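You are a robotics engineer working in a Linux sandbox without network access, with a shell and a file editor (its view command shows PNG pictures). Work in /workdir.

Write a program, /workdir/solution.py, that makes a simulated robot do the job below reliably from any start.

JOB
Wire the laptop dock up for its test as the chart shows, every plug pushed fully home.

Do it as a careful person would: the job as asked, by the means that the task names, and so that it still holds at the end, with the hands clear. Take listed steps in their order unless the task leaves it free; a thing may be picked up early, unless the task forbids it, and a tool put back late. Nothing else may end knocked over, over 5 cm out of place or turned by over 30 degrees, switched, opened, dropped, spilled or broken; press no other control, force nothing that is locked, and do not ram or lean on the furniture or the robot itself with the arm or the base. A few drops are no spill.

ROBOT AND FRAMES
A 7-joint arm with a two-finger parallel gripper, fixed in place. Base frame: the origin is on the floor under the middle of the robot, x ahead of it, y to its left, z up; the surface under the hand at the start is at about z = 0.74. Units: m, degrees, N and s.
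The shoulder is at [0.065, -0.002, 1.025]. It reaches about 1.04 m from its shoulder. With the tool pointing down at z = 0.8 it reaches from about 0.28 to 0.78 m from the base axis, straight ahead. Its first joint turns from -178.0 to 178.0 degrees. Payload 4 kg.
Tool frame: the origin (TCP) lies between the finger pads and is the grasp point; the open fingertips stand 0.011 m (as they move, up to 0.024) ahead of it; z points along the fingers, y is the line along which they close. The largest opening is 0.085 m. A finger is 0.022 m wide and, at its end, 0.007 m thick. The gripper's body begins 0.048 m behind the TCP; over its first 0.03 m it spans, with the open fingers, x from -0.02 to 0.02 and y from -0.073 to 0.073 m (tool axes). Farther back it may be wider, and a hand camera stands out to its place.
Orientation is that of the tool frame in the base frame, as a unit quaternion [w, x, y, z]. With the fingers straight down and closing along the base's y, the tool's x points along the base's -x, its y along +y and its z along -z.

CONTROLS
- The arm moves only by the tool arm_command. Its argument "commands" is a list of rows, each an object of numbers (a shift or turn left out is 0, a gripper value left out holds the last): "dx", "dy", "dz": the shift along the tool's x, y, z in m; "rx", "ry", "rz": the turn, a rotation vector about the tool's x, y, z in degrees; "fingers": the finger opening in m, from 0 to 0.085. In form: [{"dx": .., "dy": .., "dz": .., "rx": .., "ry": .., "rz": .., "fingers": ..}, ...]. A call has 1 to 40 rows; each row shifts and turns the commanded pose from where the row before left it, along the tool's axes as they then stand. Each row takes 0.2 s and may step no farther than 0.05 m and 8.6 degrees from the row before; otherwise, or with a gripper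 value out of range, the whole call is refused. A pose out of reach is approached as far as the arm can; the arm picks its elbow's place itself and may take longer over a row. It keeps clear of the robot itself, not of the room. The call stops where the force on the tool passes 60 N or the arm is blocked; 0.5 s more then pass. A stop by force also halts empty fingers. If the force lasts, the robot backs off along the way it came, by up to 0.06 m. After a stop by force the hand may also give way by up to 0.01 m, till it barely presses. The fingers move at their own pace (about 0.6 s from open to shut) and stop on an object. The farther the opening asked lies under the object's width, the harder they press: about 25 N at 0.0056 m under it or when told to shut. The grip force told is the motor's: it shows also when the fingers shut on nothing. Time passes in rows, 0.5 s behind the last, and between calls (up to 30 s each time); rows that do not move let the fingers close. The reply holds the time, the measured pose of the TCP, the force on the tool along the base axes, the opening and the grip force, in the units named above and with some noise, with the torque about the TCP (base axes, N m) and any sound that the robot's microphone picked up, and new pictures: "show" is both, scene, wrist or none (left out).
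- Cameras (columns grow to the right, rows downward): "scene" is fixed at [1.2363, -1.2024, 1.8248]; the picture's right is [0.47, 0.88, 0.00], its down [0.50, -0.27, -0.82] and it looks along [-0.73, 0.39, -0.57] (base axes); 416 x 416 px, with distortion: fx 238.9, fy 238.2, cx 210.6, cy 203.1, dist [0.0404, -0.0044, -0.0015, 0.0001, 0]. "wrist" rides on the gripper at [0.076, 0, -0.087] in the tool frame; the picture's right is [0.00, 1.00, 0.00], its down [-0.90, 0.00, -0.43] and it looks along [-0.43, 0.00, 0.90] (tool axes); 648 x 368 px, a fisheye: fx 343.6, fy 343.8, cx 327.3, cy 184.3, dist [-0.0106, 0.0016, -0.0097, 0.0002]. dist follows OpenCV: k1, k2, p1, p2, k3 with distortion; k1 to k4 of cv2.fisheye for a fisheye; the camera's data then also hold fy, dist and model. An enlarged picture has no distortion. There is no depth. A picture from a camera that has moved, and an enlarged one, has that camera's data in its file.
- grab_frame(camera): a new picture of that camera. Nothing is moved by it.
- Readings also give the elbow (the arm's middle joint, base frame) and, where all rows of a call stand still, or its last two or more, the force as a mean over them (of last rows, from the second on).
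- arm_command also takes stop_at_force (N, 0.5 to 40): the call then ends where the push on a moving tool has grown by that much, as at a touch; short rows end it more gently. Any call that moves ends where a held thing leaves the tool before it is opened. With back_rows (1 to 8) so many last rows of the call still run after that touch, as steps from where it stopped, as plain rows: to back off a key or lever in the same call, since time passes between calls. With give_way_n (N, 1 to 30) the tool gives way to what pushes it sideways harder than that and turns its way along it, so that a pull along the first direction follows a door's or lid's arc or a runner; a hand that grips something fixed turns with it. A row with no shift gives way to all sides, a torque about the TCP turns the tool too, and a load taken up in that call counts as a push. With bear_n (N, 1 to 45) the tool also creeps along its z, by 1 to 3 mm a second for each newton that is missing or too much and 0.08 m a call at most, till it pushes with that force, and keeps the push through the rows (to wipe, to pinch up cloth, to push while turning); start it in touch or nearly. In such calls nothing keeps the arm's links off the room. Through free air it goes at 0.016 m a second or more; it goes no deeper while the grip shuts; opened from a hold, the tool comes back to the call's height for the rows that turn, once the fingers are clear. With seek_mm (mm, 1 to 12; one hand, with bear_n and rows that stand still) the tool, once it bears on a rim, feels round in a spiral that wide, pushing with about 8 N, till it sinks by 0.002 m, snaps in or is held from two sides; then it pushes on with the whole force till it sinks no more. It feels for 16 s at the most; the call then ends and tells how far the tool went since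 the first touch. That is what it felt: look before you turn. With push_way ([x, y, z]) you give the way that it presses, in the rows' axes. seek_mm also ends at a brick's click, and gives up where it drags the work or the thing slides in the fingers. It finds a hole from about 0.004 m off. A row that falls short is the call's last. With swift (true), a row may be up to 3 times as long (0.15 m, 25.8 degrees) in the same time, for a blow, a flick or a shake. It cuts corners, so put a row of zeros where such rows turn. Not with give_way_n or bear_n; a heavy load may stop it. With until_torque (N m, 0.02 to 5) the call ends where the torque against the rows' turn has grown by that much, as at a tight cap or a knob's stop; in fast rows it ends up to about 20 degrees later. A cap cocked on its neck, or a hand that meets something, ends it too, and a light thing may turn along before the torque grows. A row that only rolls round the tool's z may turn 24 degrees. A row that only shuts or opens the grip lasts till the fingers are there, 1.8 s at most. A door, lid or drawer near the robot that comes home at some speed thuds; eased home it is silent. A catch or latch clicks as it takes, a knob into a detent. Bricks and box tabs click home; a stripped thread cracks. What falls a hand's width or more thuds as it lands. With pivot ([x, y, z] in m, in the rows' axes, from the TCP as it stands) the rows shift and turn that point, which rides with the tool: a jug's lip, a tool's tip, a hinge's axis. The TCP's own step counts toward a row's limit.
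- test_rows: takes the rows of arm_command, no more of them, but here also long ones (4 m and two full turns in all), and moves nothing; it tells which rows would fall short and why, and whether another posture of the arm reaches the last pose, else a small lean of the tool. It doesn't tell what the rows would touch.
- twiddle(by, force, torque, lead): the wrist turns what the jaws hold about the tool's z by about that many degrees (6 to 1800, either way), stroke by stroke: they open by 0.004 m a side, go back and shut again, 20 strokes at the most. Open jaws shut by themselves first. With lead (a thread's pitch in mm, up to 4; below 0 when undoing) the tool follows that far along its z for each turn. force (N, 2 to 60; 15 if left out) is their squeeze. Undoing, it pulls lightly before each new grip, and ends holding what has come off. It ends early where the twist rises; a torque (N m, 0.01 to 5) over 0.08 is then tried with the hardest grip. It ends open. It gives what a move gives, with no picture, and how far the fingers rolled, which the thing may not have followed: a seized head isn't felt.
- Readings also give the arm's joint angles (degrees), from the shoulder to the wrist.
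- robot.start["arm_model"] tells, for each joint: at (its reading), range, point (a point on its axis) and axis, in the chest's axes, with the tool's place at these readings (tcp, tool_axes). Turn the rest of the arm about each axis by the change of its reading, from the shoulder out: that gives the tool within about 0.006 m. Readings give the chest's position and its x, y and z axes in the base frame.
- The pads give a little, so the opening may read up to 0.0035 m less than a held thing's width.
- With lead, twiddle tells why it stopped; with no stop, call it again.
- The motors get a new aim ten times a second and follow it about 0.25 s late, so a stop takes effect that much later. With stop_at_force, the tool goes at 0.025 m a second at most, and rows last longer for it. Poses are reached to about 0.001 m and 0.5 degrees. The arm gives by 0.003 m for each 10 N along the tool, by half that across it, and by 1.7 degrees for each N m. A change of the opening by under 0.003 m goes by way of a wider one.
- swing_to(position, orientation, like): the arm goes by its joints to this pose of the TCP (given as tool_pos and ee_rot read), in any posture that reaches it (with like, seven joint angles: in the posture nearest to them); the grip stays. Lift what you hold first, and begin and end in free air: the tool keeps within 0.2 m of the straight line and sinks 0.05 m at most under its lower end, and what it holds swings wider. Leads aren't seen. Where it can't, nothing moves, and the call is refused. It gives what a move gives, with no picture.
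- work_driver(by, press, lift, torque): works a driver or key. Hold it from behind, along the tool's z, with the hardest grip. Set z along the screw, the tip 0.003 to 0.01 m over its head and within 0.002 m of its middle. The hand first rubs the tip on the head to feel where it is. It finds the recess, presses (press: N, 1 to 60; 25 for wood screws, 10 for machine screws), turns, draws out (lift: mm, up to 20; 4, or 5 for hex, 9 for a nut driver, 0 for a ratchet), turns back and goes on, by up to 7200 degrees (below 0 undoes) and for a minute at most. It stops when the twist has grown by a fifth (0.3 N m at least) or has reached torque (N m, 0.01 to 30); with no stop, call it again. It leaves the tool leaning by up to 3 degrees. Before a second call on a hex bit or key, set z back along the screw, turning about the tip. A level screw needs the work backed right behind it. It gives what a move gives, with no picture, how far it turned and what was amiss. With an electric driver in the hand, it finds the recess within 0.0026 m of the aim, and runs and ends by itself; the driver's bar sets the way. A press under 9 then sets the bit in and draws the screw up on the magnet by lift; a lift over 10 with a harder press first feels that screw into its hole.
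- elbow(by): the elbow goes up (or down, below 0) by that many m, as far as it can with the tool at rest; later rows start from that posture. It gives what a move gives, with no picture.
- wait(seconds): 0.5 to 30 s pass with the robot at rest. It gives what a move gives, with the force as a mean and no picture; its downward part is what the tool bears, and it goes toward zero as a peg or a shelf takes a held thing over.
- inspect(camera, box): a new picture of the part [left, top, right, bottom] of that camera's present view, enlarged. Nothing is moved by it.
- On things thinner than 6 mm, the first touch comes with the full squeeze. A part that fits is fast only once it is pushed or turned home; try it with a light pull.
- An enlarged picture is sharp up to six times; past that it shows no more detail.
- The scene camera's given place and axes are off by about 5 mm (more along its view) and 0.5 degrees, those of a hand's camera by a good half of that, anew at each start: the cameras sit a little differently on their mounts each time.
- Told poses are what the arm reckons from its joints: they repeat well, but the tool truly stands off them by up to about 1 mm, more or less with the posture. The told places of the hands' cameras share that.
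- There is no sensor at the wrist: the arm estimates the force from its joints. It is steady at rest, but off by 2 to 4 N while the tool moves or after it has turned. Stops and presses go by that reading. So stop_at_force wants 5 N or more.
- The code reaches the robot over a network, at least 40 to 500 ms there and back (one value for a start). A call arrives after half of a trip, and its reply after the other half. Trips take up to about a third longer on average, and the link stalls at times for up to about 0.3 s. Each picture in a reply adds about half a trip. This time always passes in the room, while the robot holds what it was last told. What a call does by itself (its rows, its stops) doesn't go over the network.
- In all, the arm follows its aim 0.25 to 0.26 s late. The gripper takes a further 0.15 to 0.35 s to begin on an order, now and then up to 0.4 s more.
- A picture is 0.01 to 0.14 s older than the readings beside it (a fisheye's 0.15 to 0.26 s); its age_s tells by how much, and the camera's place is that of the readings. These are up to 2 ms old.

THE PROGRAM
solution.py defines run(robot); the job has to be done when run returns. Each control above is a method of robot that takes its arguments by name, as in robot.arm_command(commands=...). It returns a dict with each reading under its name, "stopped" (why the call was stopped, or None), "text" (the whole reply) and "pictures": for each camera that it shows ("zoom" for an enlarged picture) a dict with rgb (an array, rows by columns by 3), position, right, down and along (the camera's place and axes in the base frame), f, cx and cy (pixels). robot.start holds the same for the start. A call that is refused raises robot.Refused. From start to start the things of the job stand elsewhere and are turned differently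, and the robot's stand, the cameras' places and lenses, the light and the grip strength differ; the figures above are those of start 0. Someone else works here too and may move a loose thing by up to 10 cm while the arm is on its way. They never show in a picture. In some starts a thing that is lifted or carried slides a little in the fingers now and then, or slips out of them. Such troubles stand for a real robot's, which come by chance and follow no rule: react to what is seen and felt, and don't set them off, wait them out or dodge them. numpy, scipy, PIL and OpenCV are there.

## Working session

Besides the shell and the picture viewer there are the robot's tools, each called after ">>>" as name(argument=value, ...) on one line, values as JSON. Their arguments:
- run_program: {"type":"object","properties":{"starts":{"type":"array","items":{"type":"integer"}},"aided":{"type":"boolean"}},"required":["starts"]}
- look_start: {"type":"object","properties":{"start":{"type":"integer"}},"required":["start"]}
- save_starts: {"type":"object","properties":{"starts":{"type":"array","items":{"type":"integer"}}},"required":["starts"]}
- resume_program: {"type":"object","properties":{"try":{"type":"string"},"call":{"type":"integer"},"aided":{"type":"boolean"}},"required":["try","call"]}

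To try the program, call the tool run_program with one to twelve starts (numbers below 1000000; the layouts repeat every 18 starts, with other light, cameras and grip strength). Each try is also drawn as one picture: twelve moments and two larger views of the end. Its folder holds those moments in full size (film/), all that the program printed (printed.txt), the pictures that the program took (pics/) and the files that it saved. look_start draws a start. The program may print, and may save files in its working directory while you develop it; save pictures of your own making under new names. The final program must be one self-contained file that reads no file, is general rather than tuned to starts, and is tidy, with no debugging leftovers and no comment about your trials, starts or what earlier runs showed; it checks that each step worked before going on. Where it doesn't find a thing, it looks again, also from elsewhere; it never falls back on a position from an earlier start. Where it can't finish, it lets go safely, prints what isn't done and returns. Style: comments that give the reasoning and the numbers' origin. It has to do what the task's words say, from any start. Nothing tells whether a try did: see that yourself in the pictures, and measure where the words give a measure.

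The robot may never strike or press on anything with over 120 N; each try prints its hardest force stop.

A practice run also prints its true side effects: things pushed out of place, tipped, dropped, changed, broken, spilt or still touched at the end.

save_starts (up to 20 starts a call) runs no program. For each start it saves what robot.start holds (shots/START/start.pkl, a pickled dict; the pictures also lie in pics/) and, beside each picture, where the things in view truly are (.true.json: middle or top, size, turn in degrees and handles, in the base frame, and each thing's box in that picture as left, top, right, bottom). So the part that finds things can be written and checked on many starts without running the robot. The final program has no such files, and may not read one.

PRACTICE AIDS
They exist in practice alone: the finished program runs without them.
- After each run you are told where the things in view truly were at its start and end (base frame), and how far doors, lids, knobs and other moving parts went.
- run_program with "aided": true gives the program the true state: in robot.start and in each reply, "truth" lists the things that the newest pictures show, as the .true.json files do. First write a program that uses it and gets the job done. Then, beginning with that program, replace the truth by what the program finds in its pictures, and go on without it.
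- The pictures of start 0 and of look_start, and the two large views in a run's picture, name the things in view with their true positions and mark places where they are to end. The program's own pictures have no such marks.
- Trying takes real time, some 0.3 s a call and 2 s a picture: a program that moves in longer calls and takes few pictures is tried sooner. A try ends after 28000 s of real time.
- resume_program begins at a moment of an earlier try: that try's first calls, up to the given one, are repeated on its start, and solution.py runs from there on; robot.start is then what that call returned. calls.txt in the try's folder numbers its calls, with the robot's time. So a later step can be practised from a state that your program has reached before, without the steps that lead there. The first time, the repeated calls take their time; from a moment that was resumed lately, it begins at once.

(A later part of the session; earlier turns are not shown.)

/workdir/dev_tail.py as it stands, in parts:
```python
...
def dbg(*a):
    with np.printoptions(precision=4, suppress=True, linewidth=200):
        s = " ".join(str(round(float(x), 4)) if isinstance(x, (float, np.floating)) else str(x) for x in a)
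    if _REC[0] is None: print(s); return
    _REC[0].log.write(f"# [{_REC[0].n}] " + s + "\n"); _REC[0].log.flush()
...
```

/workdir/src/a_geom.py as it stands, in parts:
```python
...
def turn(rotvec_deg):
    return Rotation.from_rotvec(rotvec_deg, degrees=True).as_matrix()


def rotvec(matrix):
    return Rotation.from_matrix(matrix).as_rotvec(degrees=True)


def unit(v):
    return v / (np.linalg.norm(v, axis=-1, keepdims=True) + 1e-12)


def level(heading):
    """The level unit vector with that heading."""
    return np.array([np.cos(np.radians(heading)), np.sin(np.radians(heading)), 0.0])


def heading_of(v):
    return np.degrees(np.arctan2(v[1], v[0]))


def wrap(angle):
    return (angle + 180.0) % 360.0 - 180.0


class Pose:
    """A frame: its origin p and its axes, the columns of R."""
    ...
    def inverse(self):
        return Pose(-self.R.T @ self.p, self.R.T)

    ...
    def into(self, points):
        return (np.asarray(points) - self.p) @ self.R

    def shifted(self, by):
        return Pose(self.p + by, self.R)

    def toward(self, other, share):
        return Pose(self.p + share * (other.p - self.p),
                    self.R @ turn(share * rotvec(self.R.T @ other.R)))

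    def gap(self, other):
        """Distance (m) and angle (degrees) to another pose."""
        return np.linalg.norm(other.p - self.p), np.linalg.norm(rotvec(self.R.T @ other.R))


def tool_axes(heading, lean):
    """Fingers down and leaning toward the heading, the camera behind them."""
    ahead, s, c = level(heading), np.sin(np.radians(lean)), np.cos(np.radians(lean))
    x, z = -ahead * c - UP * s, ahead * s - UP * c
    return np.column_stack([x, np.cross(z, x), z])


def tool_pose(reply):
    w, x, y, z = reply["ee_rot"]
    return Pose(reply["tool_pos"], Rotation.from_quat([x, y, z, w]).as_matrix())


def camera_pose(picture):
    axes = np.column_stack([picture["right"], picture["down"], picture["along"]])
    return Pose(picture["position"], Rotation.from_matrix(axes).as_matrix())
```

View /workdir/v/a.png

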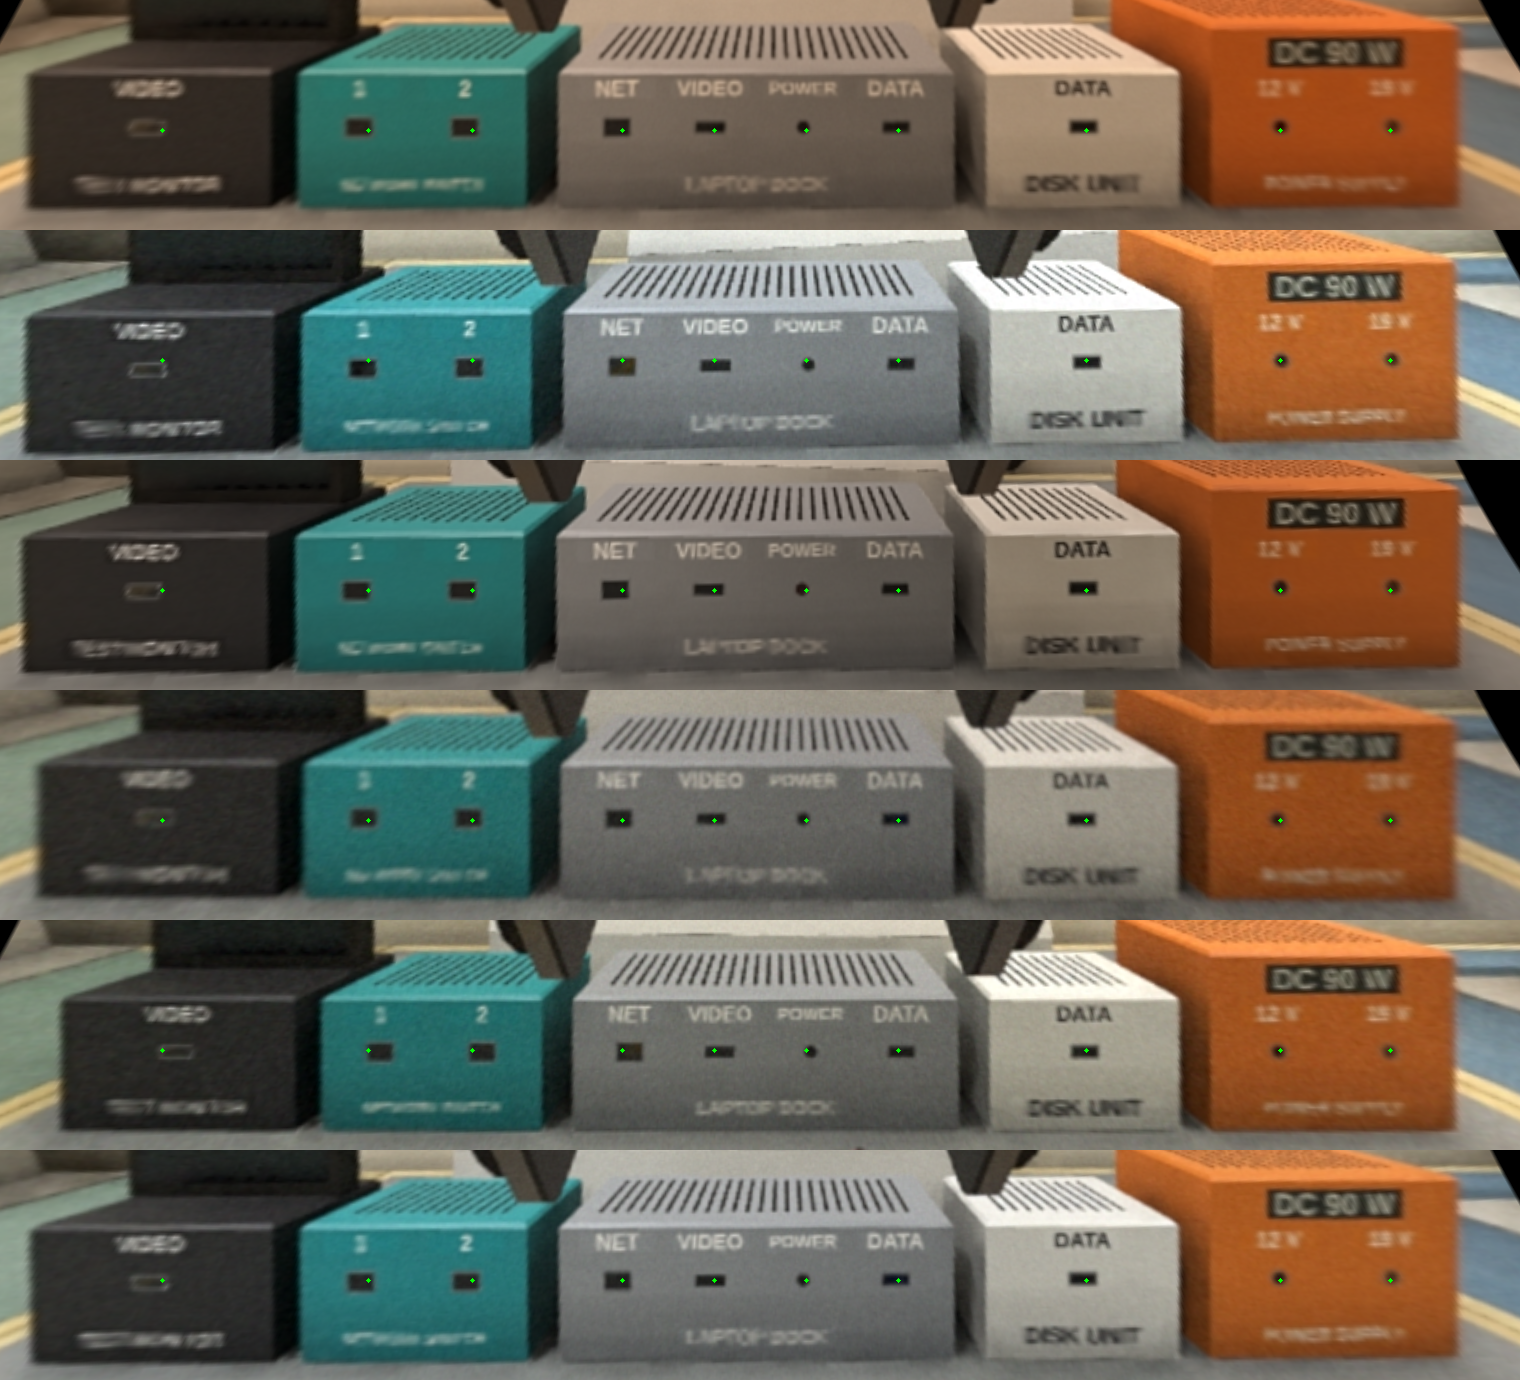

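View /workdir/v/b.png

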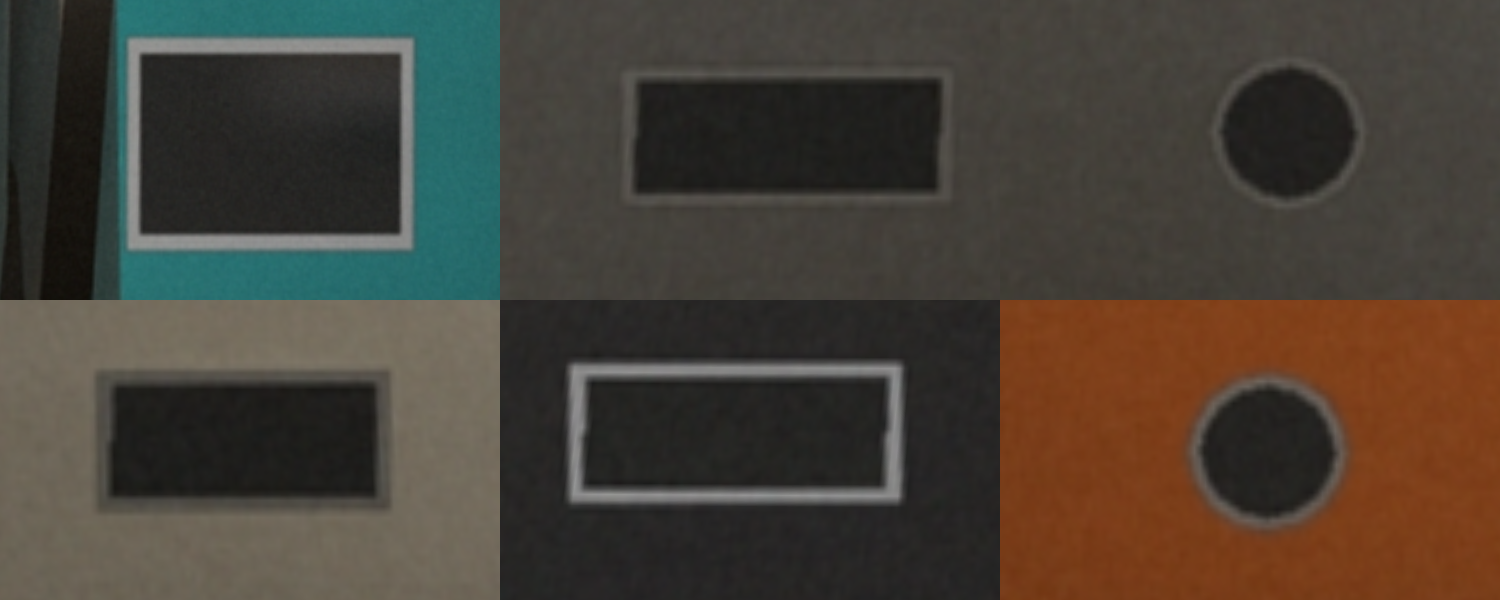

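```bash
cd /workdir; python3 - <<'E'
s=open('src/a_geom.py').read()
head,geom=s.split('# ---------------------------------------------------------------- geometry')
open('src/2_geom.py','w').write('# ---------------------------------------------------------------- geometry'+geom)
E
cat > src/1_head.py <<'E'
"""Wire the laptop dock as its chart shows.

The hand camera finds the row of devices, is calibrated on the row's sockets and
reads the chart. Then, plug by plug: look the bench over, choose a plug that lies
free, fit its shape to close pictures, pick it up, measure it in the fingers, line
it up with its socket and push it home. At the end every seat is looked at again.

Units are m, degrees and N. The row's frame has x to the right along the devices,
y into them and z up; its origin is on the bench under the middle of the dock's
face. A plug's frame has y toward its tip and z toward its white label; its origin
is the middle of the body's front, which meets the socket's mouth when it is home.
"""
from collections import namedtuple
from itertools import product

import cv2
import numpy as np
from scipy import ndimage
from scipy.optimize import least_squares
from scipy.spatial.transform import Rotation

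UP = np.array([0.0, 0.0, 1.0])
BENCH_Z = 0.74  # from the task; measured anew on the sockets

# The equipment's sizes, measured in enlarged pictures. A plug is a box with rounded
# edges, a metal tip ahead, a conical boot behind and a label half as wide as itself.
Kind = namedtuple("Kind", "colour use width height body tip hole")
NETWORK = Kind("yellow", "network", 0.015, 0.013, 0.026, 0.013, (0.0129, 0.0091))
VIDEO = Kind("black", "video", 0.020, 0.011, 0.032, 0.009, (0.0151, 0.0057))
POWER = Kind("red", "power", 0.011, 0.011, 0.032, 0.009, (0.0067, 0.0067))
DATA = Kind("blue", "data", 0.016, 0.010, 0.032, 0.009, (0.0132, 0.0057))
KINDS = (NETWORK, DATA, VIDEO, POWER)
ROUNDING = 0.0015
BOOT_LENGTH, BOOT_RADII, LEAD_RADIUS = 0.009, (0.0040, 0.0028), 0.002
LABEL_SPAN, LABEL_RISE = (-0.016, -0.006), 0.0002

Socket = namedtuple("Socket", "name kind x")
SOCKETS = (
    Socket("monitor VIDEO", VIDEO, -0.299),
    Socket("switch 1", NETWORK, -0.196), Socket("switch 2", NETWORK, -0.144),
    Socket("dock NET", NETWORK, -0.069), Socket("dock VIDEO", VIDEO, -0.023),
    Socket("dock POWER", POWER, 0.023), Socket("dock DATA", DATA, 0.069),
    Socket("disk DATA", DATA, 0.163),
    Socket("supply 12 V", POWER, 0.260), Socket("supply 19 V", POWER, 0.315),
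)
SOCKET_HEIGHT = 0.040
# What stands on the bench, as boxes (least and most x, y, z in the row's frame):
# the low devices, the power supply, the monitor's screen and the chart.
FIXTURES = np.array([
    [[-0.362, 0.0, -0.1], [0.215, 0.08, 0.072]],
    [[0.225, 0.0, -0.1], [0.350, 0.08, 0.092]],
    [[-0.362, 0.035, -0.1], [-0.236, 0.08, 0.170]],
    [[-0.300, 0.095, -0.1], [0.300, 0.30, 0.360]],
])
MAT = np.array([[-0.43, -0.26], [0.39, 0.0]])  # the bench in front of the devices
OPEN = 0.085


class Trouble(Exception):
    """A step did not work; the text says which."""


E
cat >> src/2_geom.py <<'E'
def upright(point, heading):
    """A level frame whose y has that heading."""
    return Pose(point, np.column_stack([level(heading - 90), level(heading), UP]))


def grid(box, step):
    """Points that fill a box, given as its least and its most corner."""
    lines = [np.linspace(a, b, int(np.ceil(abs(b - a) / step)) + 1) for a, b in zip(*box)]
    return np.stack(np.meshgrid(*lines), -1).reshape(-1, len(lines))


def box_distance(points, box):
    return np.linalg.norm(points - np.clip(points, box[0], box[1]), axis=-1)


def fingertip(opening):
    """How far the fingertips stand ahead of the TCP: 0.011 open, 0.024 nearly shut.

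    They ride on a parallelogram of 57 mm links that is upright at an opening of 10 mm.
    """
    return 0.0243 - 0.057 + np.sqrt(0.057 ** 2 - (opening / 2 - 0.005) ** 2)


def finger_boxes(opening):
    """Both pads, then the links behind them and the gripper's body, in the tool frame."""
    half, tip = opening / 2, fingertip(opening)
    parts = [(0.011, half, half + 0.0075, tip - 0.038, tip),
             (0.014, half + 0.005, half + 0.026, tip - 0.052, tip - 0.019),
             (0.020, half + 0.005, max(half + 0.032, 0.050), tip - 0.075, tip - 0.038)]
    boxes = [np.sort([[-x, side * inner, back], [x, side * outer, front]], axis=0)
             for x, inner, outer, back, front in parts for side in (1, -1)]
    return boxes + [np.array([[-0.020, -0.073, -0.078], [0.020, 0.073, -0.048]])]


def hand_points(opening):
    """Points all over the hand, with generous boxes for its base and its camera."""
    base = [[-0.042, -0.055, -0.200], [0.042, 0.055, -0.078]]
    camera = [[0.048, -0.030, -0.135], [0.112, 0.030, -0.072]]
    return np.vstack([grid(box, 0.015) for box in finger_boxes(opening) + [base, camera]])


E
cat > src/3_view.py <<'E'
# ---------------------------------------------------------------- pictures

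class View:
    """A picture of the hand camera, with its geometry and its colours."""

    def __init__(self, picture, mount_error, white, opening, mount):
        self.told = camera_pose(picture)
        self.tool = self.told * mount.inverse()
        self.pose = self.told * mount_error
        self.opening = opening
        self.focal = np.array([picture["f"], picture.get("fy", picture["f"])])
        self.centre = np.array([picture["cx"], picture["cy"]])
        self.fisheye = np.array(picture["dist"]) if picture.get("model") == "fisheye" else None
        self.rgb = picture["rgb"].astype(np.float32) / np.float32(white)
        self._layers = {}

    def _bent(self, angle):
        return angle * np.polyval([*self.fisheye[::-1], 1.0], angle ** 2)

    def pixels(self, points):
        c = self.pose.into(points)
        if self.fisheye is None:
            return c[..., :2] / np.maximum(c[..., 2:], 1e-3) * self.focal + self.centre
        r = np.hypot(c[..., 0], c[..., 1]) + 1e-12
        angle = np.minimum(np.arctan2(r, c[..., 2]), 1.3)
        return c[..., :2] * (self._bent(angle) / r)[..., None] * self.focal + self.centre

    def rays(self, pixels):
        xy = (np.asarray(pixels, float) - self.centre) / self.focal
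        if self.fisheye is not None:
            r = np.linalg.norm(xy, axis=-1, keepdims=True) + 1e-12
            angles = np.linspace(0.0, 1.3, 1300)
            xy = xy / r * np.tan(np.interp(r, self._bent(angles), angles))
        return unit(np.concatenate([xy, np.ones_like(xy[..., :1])], -1)) @ self.pose.R.T

    def on_plane(self, pixels, point, normal=UP):
        rays = self.rays(pixels)
        return self.pose.p + rays * ((point - self.pose.p) @ normal / (rays @ normal))[..., None]

    def pixel_size(self, point):
        return np.linalg.norm(point - self.pose.p) / self.focal[0]

    def sample(self, image, points):
        """The image's values where these points (a list or a table) show; 0 outside."""
        uv = self.pixels(points).astype(np.float32)
        table = uv if uv.ndim == 3 else uv[None]
        values = cv2.remap(np.float32(image), table[..., 0], table[..., 1], cv2.INTER_LINEAR)
        return values if uv.ndim == 3 else values[0]

    def _layer(self, name, make):
        if name not in self._layers:
            self._layers[name] = np.float32(make())
        return self._layers[name]

    @property
    def smooth(self):
        return self._layer("smooth", lambda: cv2.GaussianBlur(self.rgb, (0, 0), 0.8))

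    @property
    def log_light(self):
        """Log brightness, so that an edge is as strong in shade as in light."""
        return self._layer("light", lambda: np.log(self.smooth.mean(2) + 10.0))

    @property
    def unhidden(self):
        """1 where the robot's own fingers are not in the way."""
        def make():
            mask = np.ones(self.rgb.shape[:2], np.uint8)
            for box in finger_boxes(self.opening):
                corners = self.pixels(self.tool.out(grid(box, 0.02)))
                cv2.fillConvexPoly(mask, cv2.convexHull(np.int32(corners)), 0)
            return mask
        return self._layer("unhidden", make)

    def tint(self, colour):
        """A signal that is higher on this colour than on anything grey."""
        if colour == "black":
            return -self.log_light
        weights = {"yellow": (0.0, 1.0, -1.0), "blue": (0.0, -1.0, 1.0), "red": (1.0, -1.0, 0.0)}
        return self._layer("tint " + colour, lambda: self.smooth @ np.float32(weights[colour]))

    def mask(self, colour):
        """1 where the picture has this colour."""
        def make():
            hue, saturation, value = cv2.split(cv2.cvtColor(self.smooth, cv2.COLOR_RGB2HSV))
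            if colour == "black":
                # Black is told from shadow by being far darker than the mat round it.
                small = cv2.resize(np.uint8(np.minimum(value, 255)), None, fx=0.125, fy=0.125,
                                   interpolation=cv2.INTER_AREA)
                size = int(np.clip(self.focal[0] / 32, 9, 41))
                around = ndimage.percentile_filter(small, 70, size=size)
                return (value < 0.58 * cv2.resize(around, value.shape[::-1])) & (saturation < 0.4)
            middle, spread, least = HUES[colour]
            return (np.abs(wrap(hue - middle)) < spread) & (saturation > least) & (value > 18)
        return self._layer("mask " + colour, make)


# Hue, its spread and the least saturation of each colour, with the grey mat made neutral.
# The bench's wooden edge has the hue of the yellow lead but is paler.
HUES = {"yellow": (47, 14, 0.55), "red": (0, 12, 0.50), "blue": (218, 18, 0.45),
        "teal": (178, 24, 0.45), "orange": (24, 11, 0.70)}


def blobs(mask, least):
    """The patches of a mask with at least so many pixels, each as a list of pixels."""
    mask = cv2.morphologyEx(np.uint8(mask), cv2.MORPH_CLOSE, np.ones((5, 5), np.uint8))
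    count, labels, stats, _ = cv2.connectedComponentsWithStats(mask)
    return [np.argwhere(labels == k)[:, ::-1] for k in range(1, count) if stats[k, 4] >= least]


def peak_offset(before, at, after):
    """Where a parabola through three neighbouring samples peaks, in samples."""
    return np.clip((after - before) / np.maximum(2 * (2 * at - before - after), 1e-9), -1, 1)


E
cat > src/4_arm.py <<'E'
# ---------------------------------------------------------------- the arm

class Kinematics:
    """The arm's own joint model, used to choose postures.

    With the camera on the robot's side of the hand, the last joint would stand at its
    limit if the elbow were straight up. So the elbow leans to the left or to the right,
    and the side is chosen for each piece of work.
    """

    def __init__(self, start):
        model = start["arm_model"]
        self.chest = Pose(start["chest position"], np.array(start["chest axes"]).T)
        self.zero, self.range = np.array(model["at"]), np.array(model["range"])
        self.points, self.axes = np.array(model["point"]), unit(np.array(model["axis"]))
        self.tool = Pose(model["tcp"], np.array(model["tool_axes"]).T)
        self.shoulder = self.chest.out(self.points[1])

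    def forward(self, joints):
        """The tool's pose, and a point and the axis of each joint."""
        frame, points, axes = self.chest, [], []
        turns = turn(self.axes * (joints - self.zero)[:, None])
        for R, point, axis in zip(turns, self.points, self.axes):
            points.append(frame.out(point))
            axes.append(frame.R @ axis)
            frame = frame * Pose(point - R @ point, R)
        return frame * self.tool, np.array(points), np.array(axes)

    def follow(self, joints, pose):
        """The joints that reach a pose by the least motion, or None."""
        joints = np.array(joints, float)
        for _ in range(40):
            tool, points, axes = self.forward(joints)
            error = np.r_[pose.p - tool.p, np.radians(rotvec(pose.R @ tool.R.T))]
            if np.linalg.norm(error) < 5e-4:
                return joints
            J = np.vstack([np.cross(axes, tool.p - points).T, axes.T])
            step = np.degrees(J.T @ np.linalg.solve(J @ J.T + 1e-5 * np.eye(6), error))
            joints += step * min(1.0, 12.0 / np.abs(step).max())
        return None

    def room(self, joints, poses):
        """The degrees that stay to the nearest joint limit on the way through poses.

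        The elbow's rise over the shoulder counts too (5 mm as one degree), which keeps
        the links well above everything on the benches.
        """
        least = 90.0
        for pose in poses:
            joints = self.follow(joints, pose)
            if joints is None:
                return -90.0
            rise = self.forward(joints)[1][3][2] - self.shoulder[2]
            least = min(least, rise / 0.005,
                        (joints - self.range[:, 0]).min(), (self.range[:, 1] - joints).min())
        return least

    def postures(self, poses):
        """(room, joints) of the postures at the first pose from which all can be reached."""
        bearing = heading_of(poses[0].p - self.shoulder)
        roll = 180 + heading_of(-poses[0].R[:, 0]) - bearing
        found = []
        for out in (-1.4, -1.2, -1.0, -0.7, 0.0, 0.7, 1.0, 1.2, 1.4):
            # A rough posture with the elbow that far out to the left; follow() makes it exact.
            seed = [bearing + 45 * out, 20 + 28 * out ** 2, 80 * out, 90, -55 * out, 80,
                    wrap(roll + 45 * out)]
            joints = self.follow(seed, poses[0])
            if joints is not None:
                found.append((self.room(wrap(joints), poses), wrap(joints)))
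        return [posture for posture in found if posture[0] > 2]


class Arm:
    """Moves in the base frame, and pictures, on top of the robot's controls."""

    def __init__(self, robot):
        self.robot, self.reply = robot, robot.start
        self.kinematics = Kinematics(robot.start)
        self.aim = self.pose  # the commanded pose, from which the next row counts
        self.lens = robot.start["pictures"]["wrist"]
        self.mount = self.pose.inverse() * camera_pose(self.lens)
        self.mount_error = Pose(np.zeros(3), np.eye(3))
        self.white = np.ones(3)
        self.heard = ""

    @property
    def pose(self):
        return tool_pose(self.reply)

    @property
    def joints(self):
        return np.array(self.reply["joint angles"])

    @property
    def opening(self):
        return self.reply["gripper_width"]

    @property
    def force(self):
        return np.array(self.reply.get("mean force", self.reply["contact_force"]))

    def way(self, poses, step):
        """The poses at the ends of the rows that lead from the aim through poses."""
        way = [self.aim]
        for pose in poses:
            start = way[-1]
            far, angle = start.gap(pose)
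            count = int(np.ceil(max(far / step, angle / min(8.0, 500 * step), 1)))
            way += [start.toward(pose, (k + 1) / count) for k in range(count)]
        return way[1:]

    def rows(self, way):
        steps = [a.inverse() * b for a, b in zip([self.aim] + way, way)]
        return [dict(zip(("dx", "dy", "dz", "rx", "ry", "rz"), np.r_[d.p, rotvec(d.R)].tolist()))
                for d in steps]

    def press(self, *poses, step=0.03, fingers=None, rest=0, **options):
        """Move in straight lines; contact is expected. Tells whether the way was finished."""
        way = self.way(poses, step) + [poses[-1]] * rest
        for first in range(0, len(way), 40):
            part = way[first:first + 40]
            rows = self.rows(part)
            if fingers is not None:
                rows[0]["fingers"] = float(np.clip(fingers, 0.0, OPEN))
            self.reply = self.robot.arm_command(commands=rows, **options)
            self.heard += f" {self.reply.get('heard', '')}"
            if self.reply["stopped"]:
                self.aim = self.pose  # a stop takes the commanded pose back to the tool
                return False
            self.aim = part[-1]
        return True

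    def move(self, *poses, **options):
        """Move through free air, and check that the tool has arrived."""
        finished = self.press(*poses, **options)
        far, angle = self.pose.gap(poses[-1])
        if not finished or far > 0.008 or angle > 4:
            raise Trouble(f"the arm fell short ({self.reply['stopped'] or f'by {far:.3f} m'})")
        # In free air the tool scatters round the commanded pose by under 1 mm, so easing the
        # aim toward it removes any drift between the robot's aim and the one kept here.
        self.aim = self.aim.toward(self.pose, 0.25 if far < 0.0015 else 0.7)

    def fingers(self, opening):
        self.press(self.aim, fingers=opening, rest=2)
        return self.opening

    def can_follow(self, poses):
        return self.kinematics.room(self.joints, self.way(poses, 0.08)[::2] + [poses[-1]]) > 7

    def _swing_to(self, pose, joints):
        x, y, z, w = Rotation.from_matrix(pose.R).as_quat().tolist()
        try:
            self.reply = self.robot.swing_to(position=pose.p.tolist(), orientation=[w, x, y, z],
                                             like=joints.tolist())
        except self.robot.Refused:
            return False
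        arrived = self.pose.gap(pose)[0] < 0.004 and not self.reply["stopped"]
        self.aim = pose.toward(self.pose, 0.5) if arrived else self.pose
        return arrived

    def _swing_in_hops(self, pose, joints):
        """Change sides in hops, with the hand upright between them so that it stays in place."""
        start, start_joints = self.pose, self.joints
        for share in (0.25, 0.5, 0.75):
            between = start_joints + share * (joints - start_joints)
            heading = heading_of(-self.kinematics.forward(between)[0].R[:, 0])
            hop = Pose(start.toward(pose, share).p, tool_axes(heading, 0))
            between = self.kinematics.follow(between, hop)
            if between is not None:
                self._swing_to(hop, between)
        return self._swing_to(pose, joints)

    def swing(self, *poses):
        """Go to the first pose, high in free air, in a posture that suits the others too."""
        def merit(posture):  # more than 20 degrees of room is no reason for a long swing
            return min(posture[0], 20) + posture[0] / 10 - np.abs(posture[1] - self.joints).max() / 30
        for _, joints in sorted(self.kinematics.postures(poses), key=merit, reverse=True)[:4]:
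            near = np.abs(joints - self.joints).max() < 120
            if (near and self._swing_to(poses[0], joints)) or self._swing_in_hops(poses[0], joints):
                return
        raise Trouble("the arm finds no posture for the place")

    def looking_at(self, point, heading, lean, distance, back=0.0):
        """The tool pose that shows a point so many degrees back from the camera's axis."""
        R = tool_axes(heading, lean)
        sight = turn([0, back, 0]) @ self.mount.R[:, 2]
        return Pose(point - R @ (self.mount.p + distance * sight), R)

    def _view(self, picture):
        return View(picture, self.mount_error, self.white, self.opening, self.mount)

    def look(self):
        return self._view(self.robot.grab_frame(camera="wrist")["pictures"]["wrist"])

    def zoom(self, point, radius):
        """An enlarged picture of what lies within the radius of a point."""
        wide = self._view(self.lens)
        wide.pose = self.pose * self.mount * self.mount_error
        size = np.array(wide.rgb.shape[1::-1])
        half = int(np.clip(radius / wide.pixel_size(point), size[0] / 12, size[1] / 2 - 1))
        middle = np.clip(np.round(wide.pixels(point)), half, size - half)
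        box = [int(v) for v in (*(middle - half), *(middle + half))]
        return self._view(self.robot.inspect(camera="wrist", box=box)["pictures"]["zoom"])


E
cat > src/5_bench.py <<'E'
# ---------------------------------------------------------------- devices and chart

def mouth(row, socket):
    """The pose of a plug that is home in this socket."""
    return row * Pose([socket.x, 0.0, SOCKET_HEIGHT], np.eye(3))


def boxes_of_colour(view, colour):
    """Where boxes of a device's size and of this colour stand, if they are on the bench."""
    places = []
    for blob in blobs(view.mask(colour), 100):
        middle = blob.mean(0)
        if view.rays(middle)[2] < -0.3:
            place = view.on_plane(middle, (BENCH_Z + 0.06) * UP)
            if 0.003 < len(blob) * view.pixel_size(place) ** 2 < 0.025:
                places.append(place)
    return places


def row_guesses(teal, orange):
    """Rough row frames from the teal switch and the orange supply, 0.46 m to its right."""
    for left, right in product(teal, orange):
        heading = heading_of(right - left) + 90
        facing_robot = level(heading) @ unit((left + right) * [1, 1, 0]) > 0.5
        if abs(np.linalg.norm(right - left) - 0.46) < 0.06 and facing_robot:
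            middle = left + 0.37 * (right - left) - 0.02 * level(heading)
            yield upright([middle[0], middle[1], BENCH_Z], heading)


def match_row(view, guess):
    """The row frame near a guess at which all sockets fall on dark spots, or None."""
    value = np.uint8(np.minimum(view.rgb.max(2), 255))
    depth = np.log(cv2.medianBlur(value, 21) + 10.0) - np.log(value + 10.0)
    dark = cv2.GaussianBlur(np.clip(depth, -0.5, 0.5), (0, 0), 1.8)
    # The monitor's socket is black on black, so it is left out.
    spots = np.array([[socket.x, 0.0, SOCKET_HEIGHT] for socket in SOCKETS[1:]])
    shifts = grid([[-0.045, -0.045, -0.012], [0.045, 0.045, 0.012]], 0.002)
    best_score, best = 0.0, None
    for skew in np.arange(-9, 9.1, 0.5):
        row = upright(guess.p, heading_of(guess.R[:, 1]) + skew)
        values = view.sample(dark, row.out(shifts[:, None] + spots))
        scores = values.mean(1) + np.sort(values, 1)[:, :3].mean(1)
        if scores.max() > best_score:
            best_score, best = scores.max(), Pose(row.out(shifts[scores.argmax()]), row.R)
    dbg("match_row", best_score, best and best.p)
    return best if best_score > 0.35 else None


def find_socket(view, pose, kind, reach):
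    """The pixel of the middle of a socket within reach of where it is expected, or None.

    The face is flattened and searched for the step from the dark hole to its pale rim.
    All four sides must show that step.
    """
    step, band = 0.0001, 0.0006
    half = np.array(kind.hole) / 2

    def table(extent):
        return np.meshgrid(*[step * np.arange(-n, n + 1) for n in np.int32(extent / step)])

    x, z = table(half + band)
    beside, above = np.abs(x) - half[0], np.abs(z) - half[1]
    outside = np.hypot(x, z) - half[0] if kind is POWER else np.maximum(beside, above)
    sides = [(beside > above) & (x > 0), (beside > above) & (x < 0),
             (above >= beside) & (z > 0), (above >= beside) & (z < 0)]
    ring = np.sin(np.pi * outside / band) * (np.abs(outside) < band)

    x, z = table(half + band + reach)
    points = pose.out(np.stack([x, 0 * x, z], -1))
    face = view.sample(view.log_light, points)
    steps = []
    for side in sides:
        rim, hole = np.maximum(ring * side, 0), np.maximum(-ring * side, 0)
        steps.append(cv2.filter2D(face, -1, np.float32(rim / rim.sum() - hole / hole.sum())))
    weakest = np.min(steps, 0)
    score = np.sqrt(np.clip(steps, 0, 1.5)).mean(0) * (np.abs(x) < reach) * (np.abs(z) < reach)
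    i, j = np.unravel_index((score * (weakest > 0.04)).argmax(), score.shape)
    if weakest[i, j] < 0.08 or not score[i, j] or view.sample(view.unhidden, points[i, j:j + 1]) < 1:
        return None
    fine = [peak_offset(*score[i, j - 1:j + 2]), 0.0, peak_offset(*score[i - 1:i + 2, j])]
    return view.pixels(points[i, j] + step * pose.R @ fine)


def calibrate(guess, sightings):
    """The row's frame and the camera's mounting error that best explain seen sockets.

    A sighting is (view, socket, pixel). Also gives the typical misfit that is left.
    """
    heading = heading_of(guess.R[:, 1])

    def unpack(v):
        return upright(guess.p + v[:3] / 1000, heading + v[3]), Pose(v[4:7] / 1000, turn(v[7:]))

    def misfits(v):
        row, error = unpack(v)
        out = []
        for view, socket, pixel in sightings:
            view.pose = view.told * error
            place = mouth(row, socket).p
            out.append((view.pixels(place) - pixel) * view.pixel_size(place))
        return np.concatenate(out)

    # A sighting is good to 0.3 mm; the task puts the mount's error at 3 mm and 0.3 degrees.
    spread = np.array([20, 20, 5, 3, 3, 3, 4, 0.3, 0.3, 0.3])
    fit = least_squares(lambda v: np.r_[misfits(v) / 0.0003, v / spread], np.zeros(10),
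                        loss="soft_l1", f_scale=2.0)
    dbg("calib", len(sightings), fit.x, np.abs(misfits(fit.x)).max(), np.median(np.abs(misfits(fit.x))))
    return *unpack(fit.x), np.median(np.abs(misfits(fit.x)))


def read_chart(view, row):
    """The eight sockets that the chart wires up, or None if it cannot be read.

    The chart draws the devices as they stand, and each lead in its own colour. Only
    the switch and the supply offer a choice: the line ends in the left or the right
    half of the device's panel.
    """
    panels = {}
    for colour in ("teal", "orange"):
        high = [blob for blob in blobs(view.mask(colour), 400) if row.into(
            view.on_plane(blob.mean(0), row.out([0, 0.18, 0]), row.R[:, 1]))[2] > 0.13]
        if not high:
            return None
        panels[colour] = max(high, key=len)
    rightward = unit(panels["orange"].mean(0) - panels["teal"].mean(0))
    unused = []
    for colour, kind, device in (("teal", NETWORK, "switch"), ("orange", POWER, "supply")):
        outline = np.zeros(view.rgb.shape[:2], np.uint8)
        cv2.fillConvexPoly(outline, cv2.convexHull(np.int32(panels[colour])), 1)
        lines = blobs(view.mask(kind.colour) * outline, 20)
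        if not lines or (outline > view.unhidden).any():
            return None
        span = panels[colour] @ rightward
        share = (max(lines, key=len).mean(0) @ rightward - span.min()) / np.ptp(span)
        dbg("chart", colour, share, [len(l) for l in lines])
        if not 0.1 < abs(share - 0.5) < 0.4:
            return None
        left, right = [socket for socket in SOCKETS if socket.name.startswith(device)]
        unused.append(left if share > 0.5 else right)
    return [socket for socket in SOCKETS if socket not in unused]


E
cat > src/7_survey.py <<'E'
# ---------------------------------------------------------------- the workplace

class Bench:
    """Where the devices are, and safe travel over them."""

    def __init__(self, arm):
        self.arm, self.row = arm, None

    @property
    def heading(self):
        return heading_of(self.row.R[:, 1])

    def clearance(self, pose, opening):
        """The hand's distance from the devices and the chart."""
        points = self.row.into(pose.out(hand_points(opening)))
        return min(box_distance(points, box).min() for box in FIXTURES)

    def raised(self, pose, height, setback):
        """The pose, at least so high over the bench and so far in front of the devices."""
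        x, y, z = self.row.into(pose.p)
        return Pose(self.row.out([x, min(y, -setback), max(z, height)]), pose.R)

    def go(self, *poses, fingers=None):
        """Take the empty hand to the first pose, in a posture that suits the others too.

        It travels with the fingertips above the devices and in front of the monitor's
        screen. A swing may stray 0.2 m and sink 0.05 m, so swings are made higher up.
        """
        arm, goal = self.arm, poses[0]
        way = [self.raised(arm.aim, 0.135, 0.0), self.raised(arm.aim, 0.135, 0.05),
               self.raised(goal, 0.135, 0.05), self.raised(goal, 0.135, 0.0)]
        if not arm.can_follow(way + list(poses)):
            arm.move(way[0], self.raised(arm.aim, 0.26, 0.12))
            arm.swing(self.raised(goal, 0.26, 0.12), *way[3:], *poses)
            way = way[3:]
        arm.move(*way, goal, fingers=fingers, rest=1)

    def go_look(self, point, distance, skews, leans, back=0.0):
        """Aim the camera at a point from the first of these directions that the arm allows."""
        for skew, lean in product(skews, leans):
            pose = self.arm.looking_at(point, self.heading + skew, lean, distance, back)
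            if self.clearance(pose, OPEN) > 0.015 and self.reachable([pose]):
                return self.go(pose, fingers=OPEN)
        raise Trouble("the camera cannot be brought to where it should look from")

    def reachable(self, poses):
        way = [self.raised(poses[0], 0.26, 0.12), *poses]
        return any(room > 5 for room, _ in self.arm.kinematics.postures(way))

    def find(self):
        """Look round from high up till the row of devices is found and measured."""
        arm = self.arm
        shoulder = arm.kinematics.shoulder
        first = heading_of(arm.pose.p - shoulder)
        bearings = sorted(range(-120, 121, 30), key=lambda b: abs(b - first))
        teal, orange, tried = [], [], []
        while bearings:
            bearing = bearings.pop(0)
            high = shoulder * [1, 1, 0] + 0.38 * level(bearing) + (BENCH_Z + 0.37) * UP
            try:
                arm.move(arm.aim.shifted(max(0.0, BENCH_Z + 0.3 - arm.aim.p[2]) * UP))
                arm.swing(Pose(high, tool_axes(bearing, 15)))
                view = arm.look()
                teal += boxes_of_colour(view, "teal")
                orange += boxes_of_colour(view, "orange")
                # The chart's drawings of the two boxes seem to lie farther off than the boxes.
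                for guess in sorted(row_guesses(teal, orange), key=lambda g: np.hypot(*g.p[:2])):
                    if np.hypot(*guess.p[:2]) < 0.85 and all(guess.gap(t)[0] > 0.01 for t in tried):
                        tried.append(guess)
                        if self.measure(guess):
                            return
                        break
            except Trouble as trouble:
                print(f"While looking for the devices: {trouble}.")
            if teal or orange:  # look next where the middle of the row would be
                seen = [(p, -20) for p in teal] + [(p, 25) for p in orange]
                place, aside = min(seen, key=lambda s: np.linalg.norm(s[0] - shoulder))
                bearings.sort(key=lambda b: abs(b - heading_of(place - shoulder) - aside))
        raise Trouble("the dock and its devices were not found")

    def measure(self, guess):
        """Fix the row's frame, the camera's mount and its colour cast, from a rough frame."""
        arm, self.row = self.arm, guess
        self.go_look(guess.out([0, 0, SOCKET_HEIGHT]), 0.29, (0,), (32, 24, 16))
        view = arm.look()
        row = match_row(view, guess)
        if row is None:
            return False
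        self.row = row
        mat = view.sample(view.rgb, row.out(grid([[-0.25, -0.12, 0], [0.25, -0.04, 0]], 0.005)))
        grey = np.median(mat, 0) * arm.white
        arm.white = grey / grey.mean()
        # Views from different sides and heights tell the mount's error from the row's place.
        sightings = []
        for x, skews, leans in ((0.0, (0,), (42, 34, 26, 18)), (0.0, (0,), (0, 8)),
                                (0.19, (35, 20, 0), (24, 32)), (0.0, (35, 20), (24, 16)),
                                (0.0, (-35, -20), (24, 16)), (-0.19, (-25, -10, 0), (24, 16))):
            target = self.row.out([x, 0, SOCKET_HEIGHT])
            self.go_look(target, 0.24, skews, leans, back=3)
            view = arm.zoom(target, 0.13)
            for socket in SOCKETS:
                if abs(socket.x - x) < 0.13:
                    pixel = find_socket(view, mouth(self.row, socket), socket.kind, 0.010)
                    if pixel is not None:
                        sightings.append((view, socket, pixel))
            if sightings:
                self.row, arm.mount_error, misfit = calibrate(row, sightings)
        dbg("ROW", self.row.p, self.heading, arm.mount_error.p, rotvec(arm.mount_error.R), arm.white)
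        return len(sightings) >= 12 and misfit < 0.0006

    def wanted_sockets(self):
        """Read the chart, which stands behind the dock."""
        for x, distance, lean in ((0.0, 0.42, 50), (-0.04, 0.46, 44), (0.04, 0.46, 56)):
            middle = self.row.out([x, 0.18, 0.21])
            self.go_look(middle, distance, (0,), (lean, lean - 10, lean - 20), back=8)
            wanted = read_chart(self.arm.zoom(middle, 0.3), self.row)
            wanted = wanted or read_chart(self.arm.look(), self.row)
            if wanted:
                return wanted
        raise Trouble("the chart could not be read")


E
cat > exp3.py <<'E'
def run(robot):
    arm=Arm(robot); b=Bench(arm); b.find()
    dbg([s.name for s in b.wanted_sockets()])
    for x in (-0.17,0.17):
        b.go_look(b.row.out([x,-0.14,0]),0.31,(0,),(-8,0),back=10); arm.look()
E
cat > build.sh <<'E'
#!/bin/bash
# build.sh [extra.py]: development build with the recorder
cd /workdir; cat src/[1-9]_*.py "$@" dev_tail.py > solution.py; python3 -m py_compile solution.py
E
chmod +x build.sh; ./build.sh exp3.py
```

```text
(no output)
```

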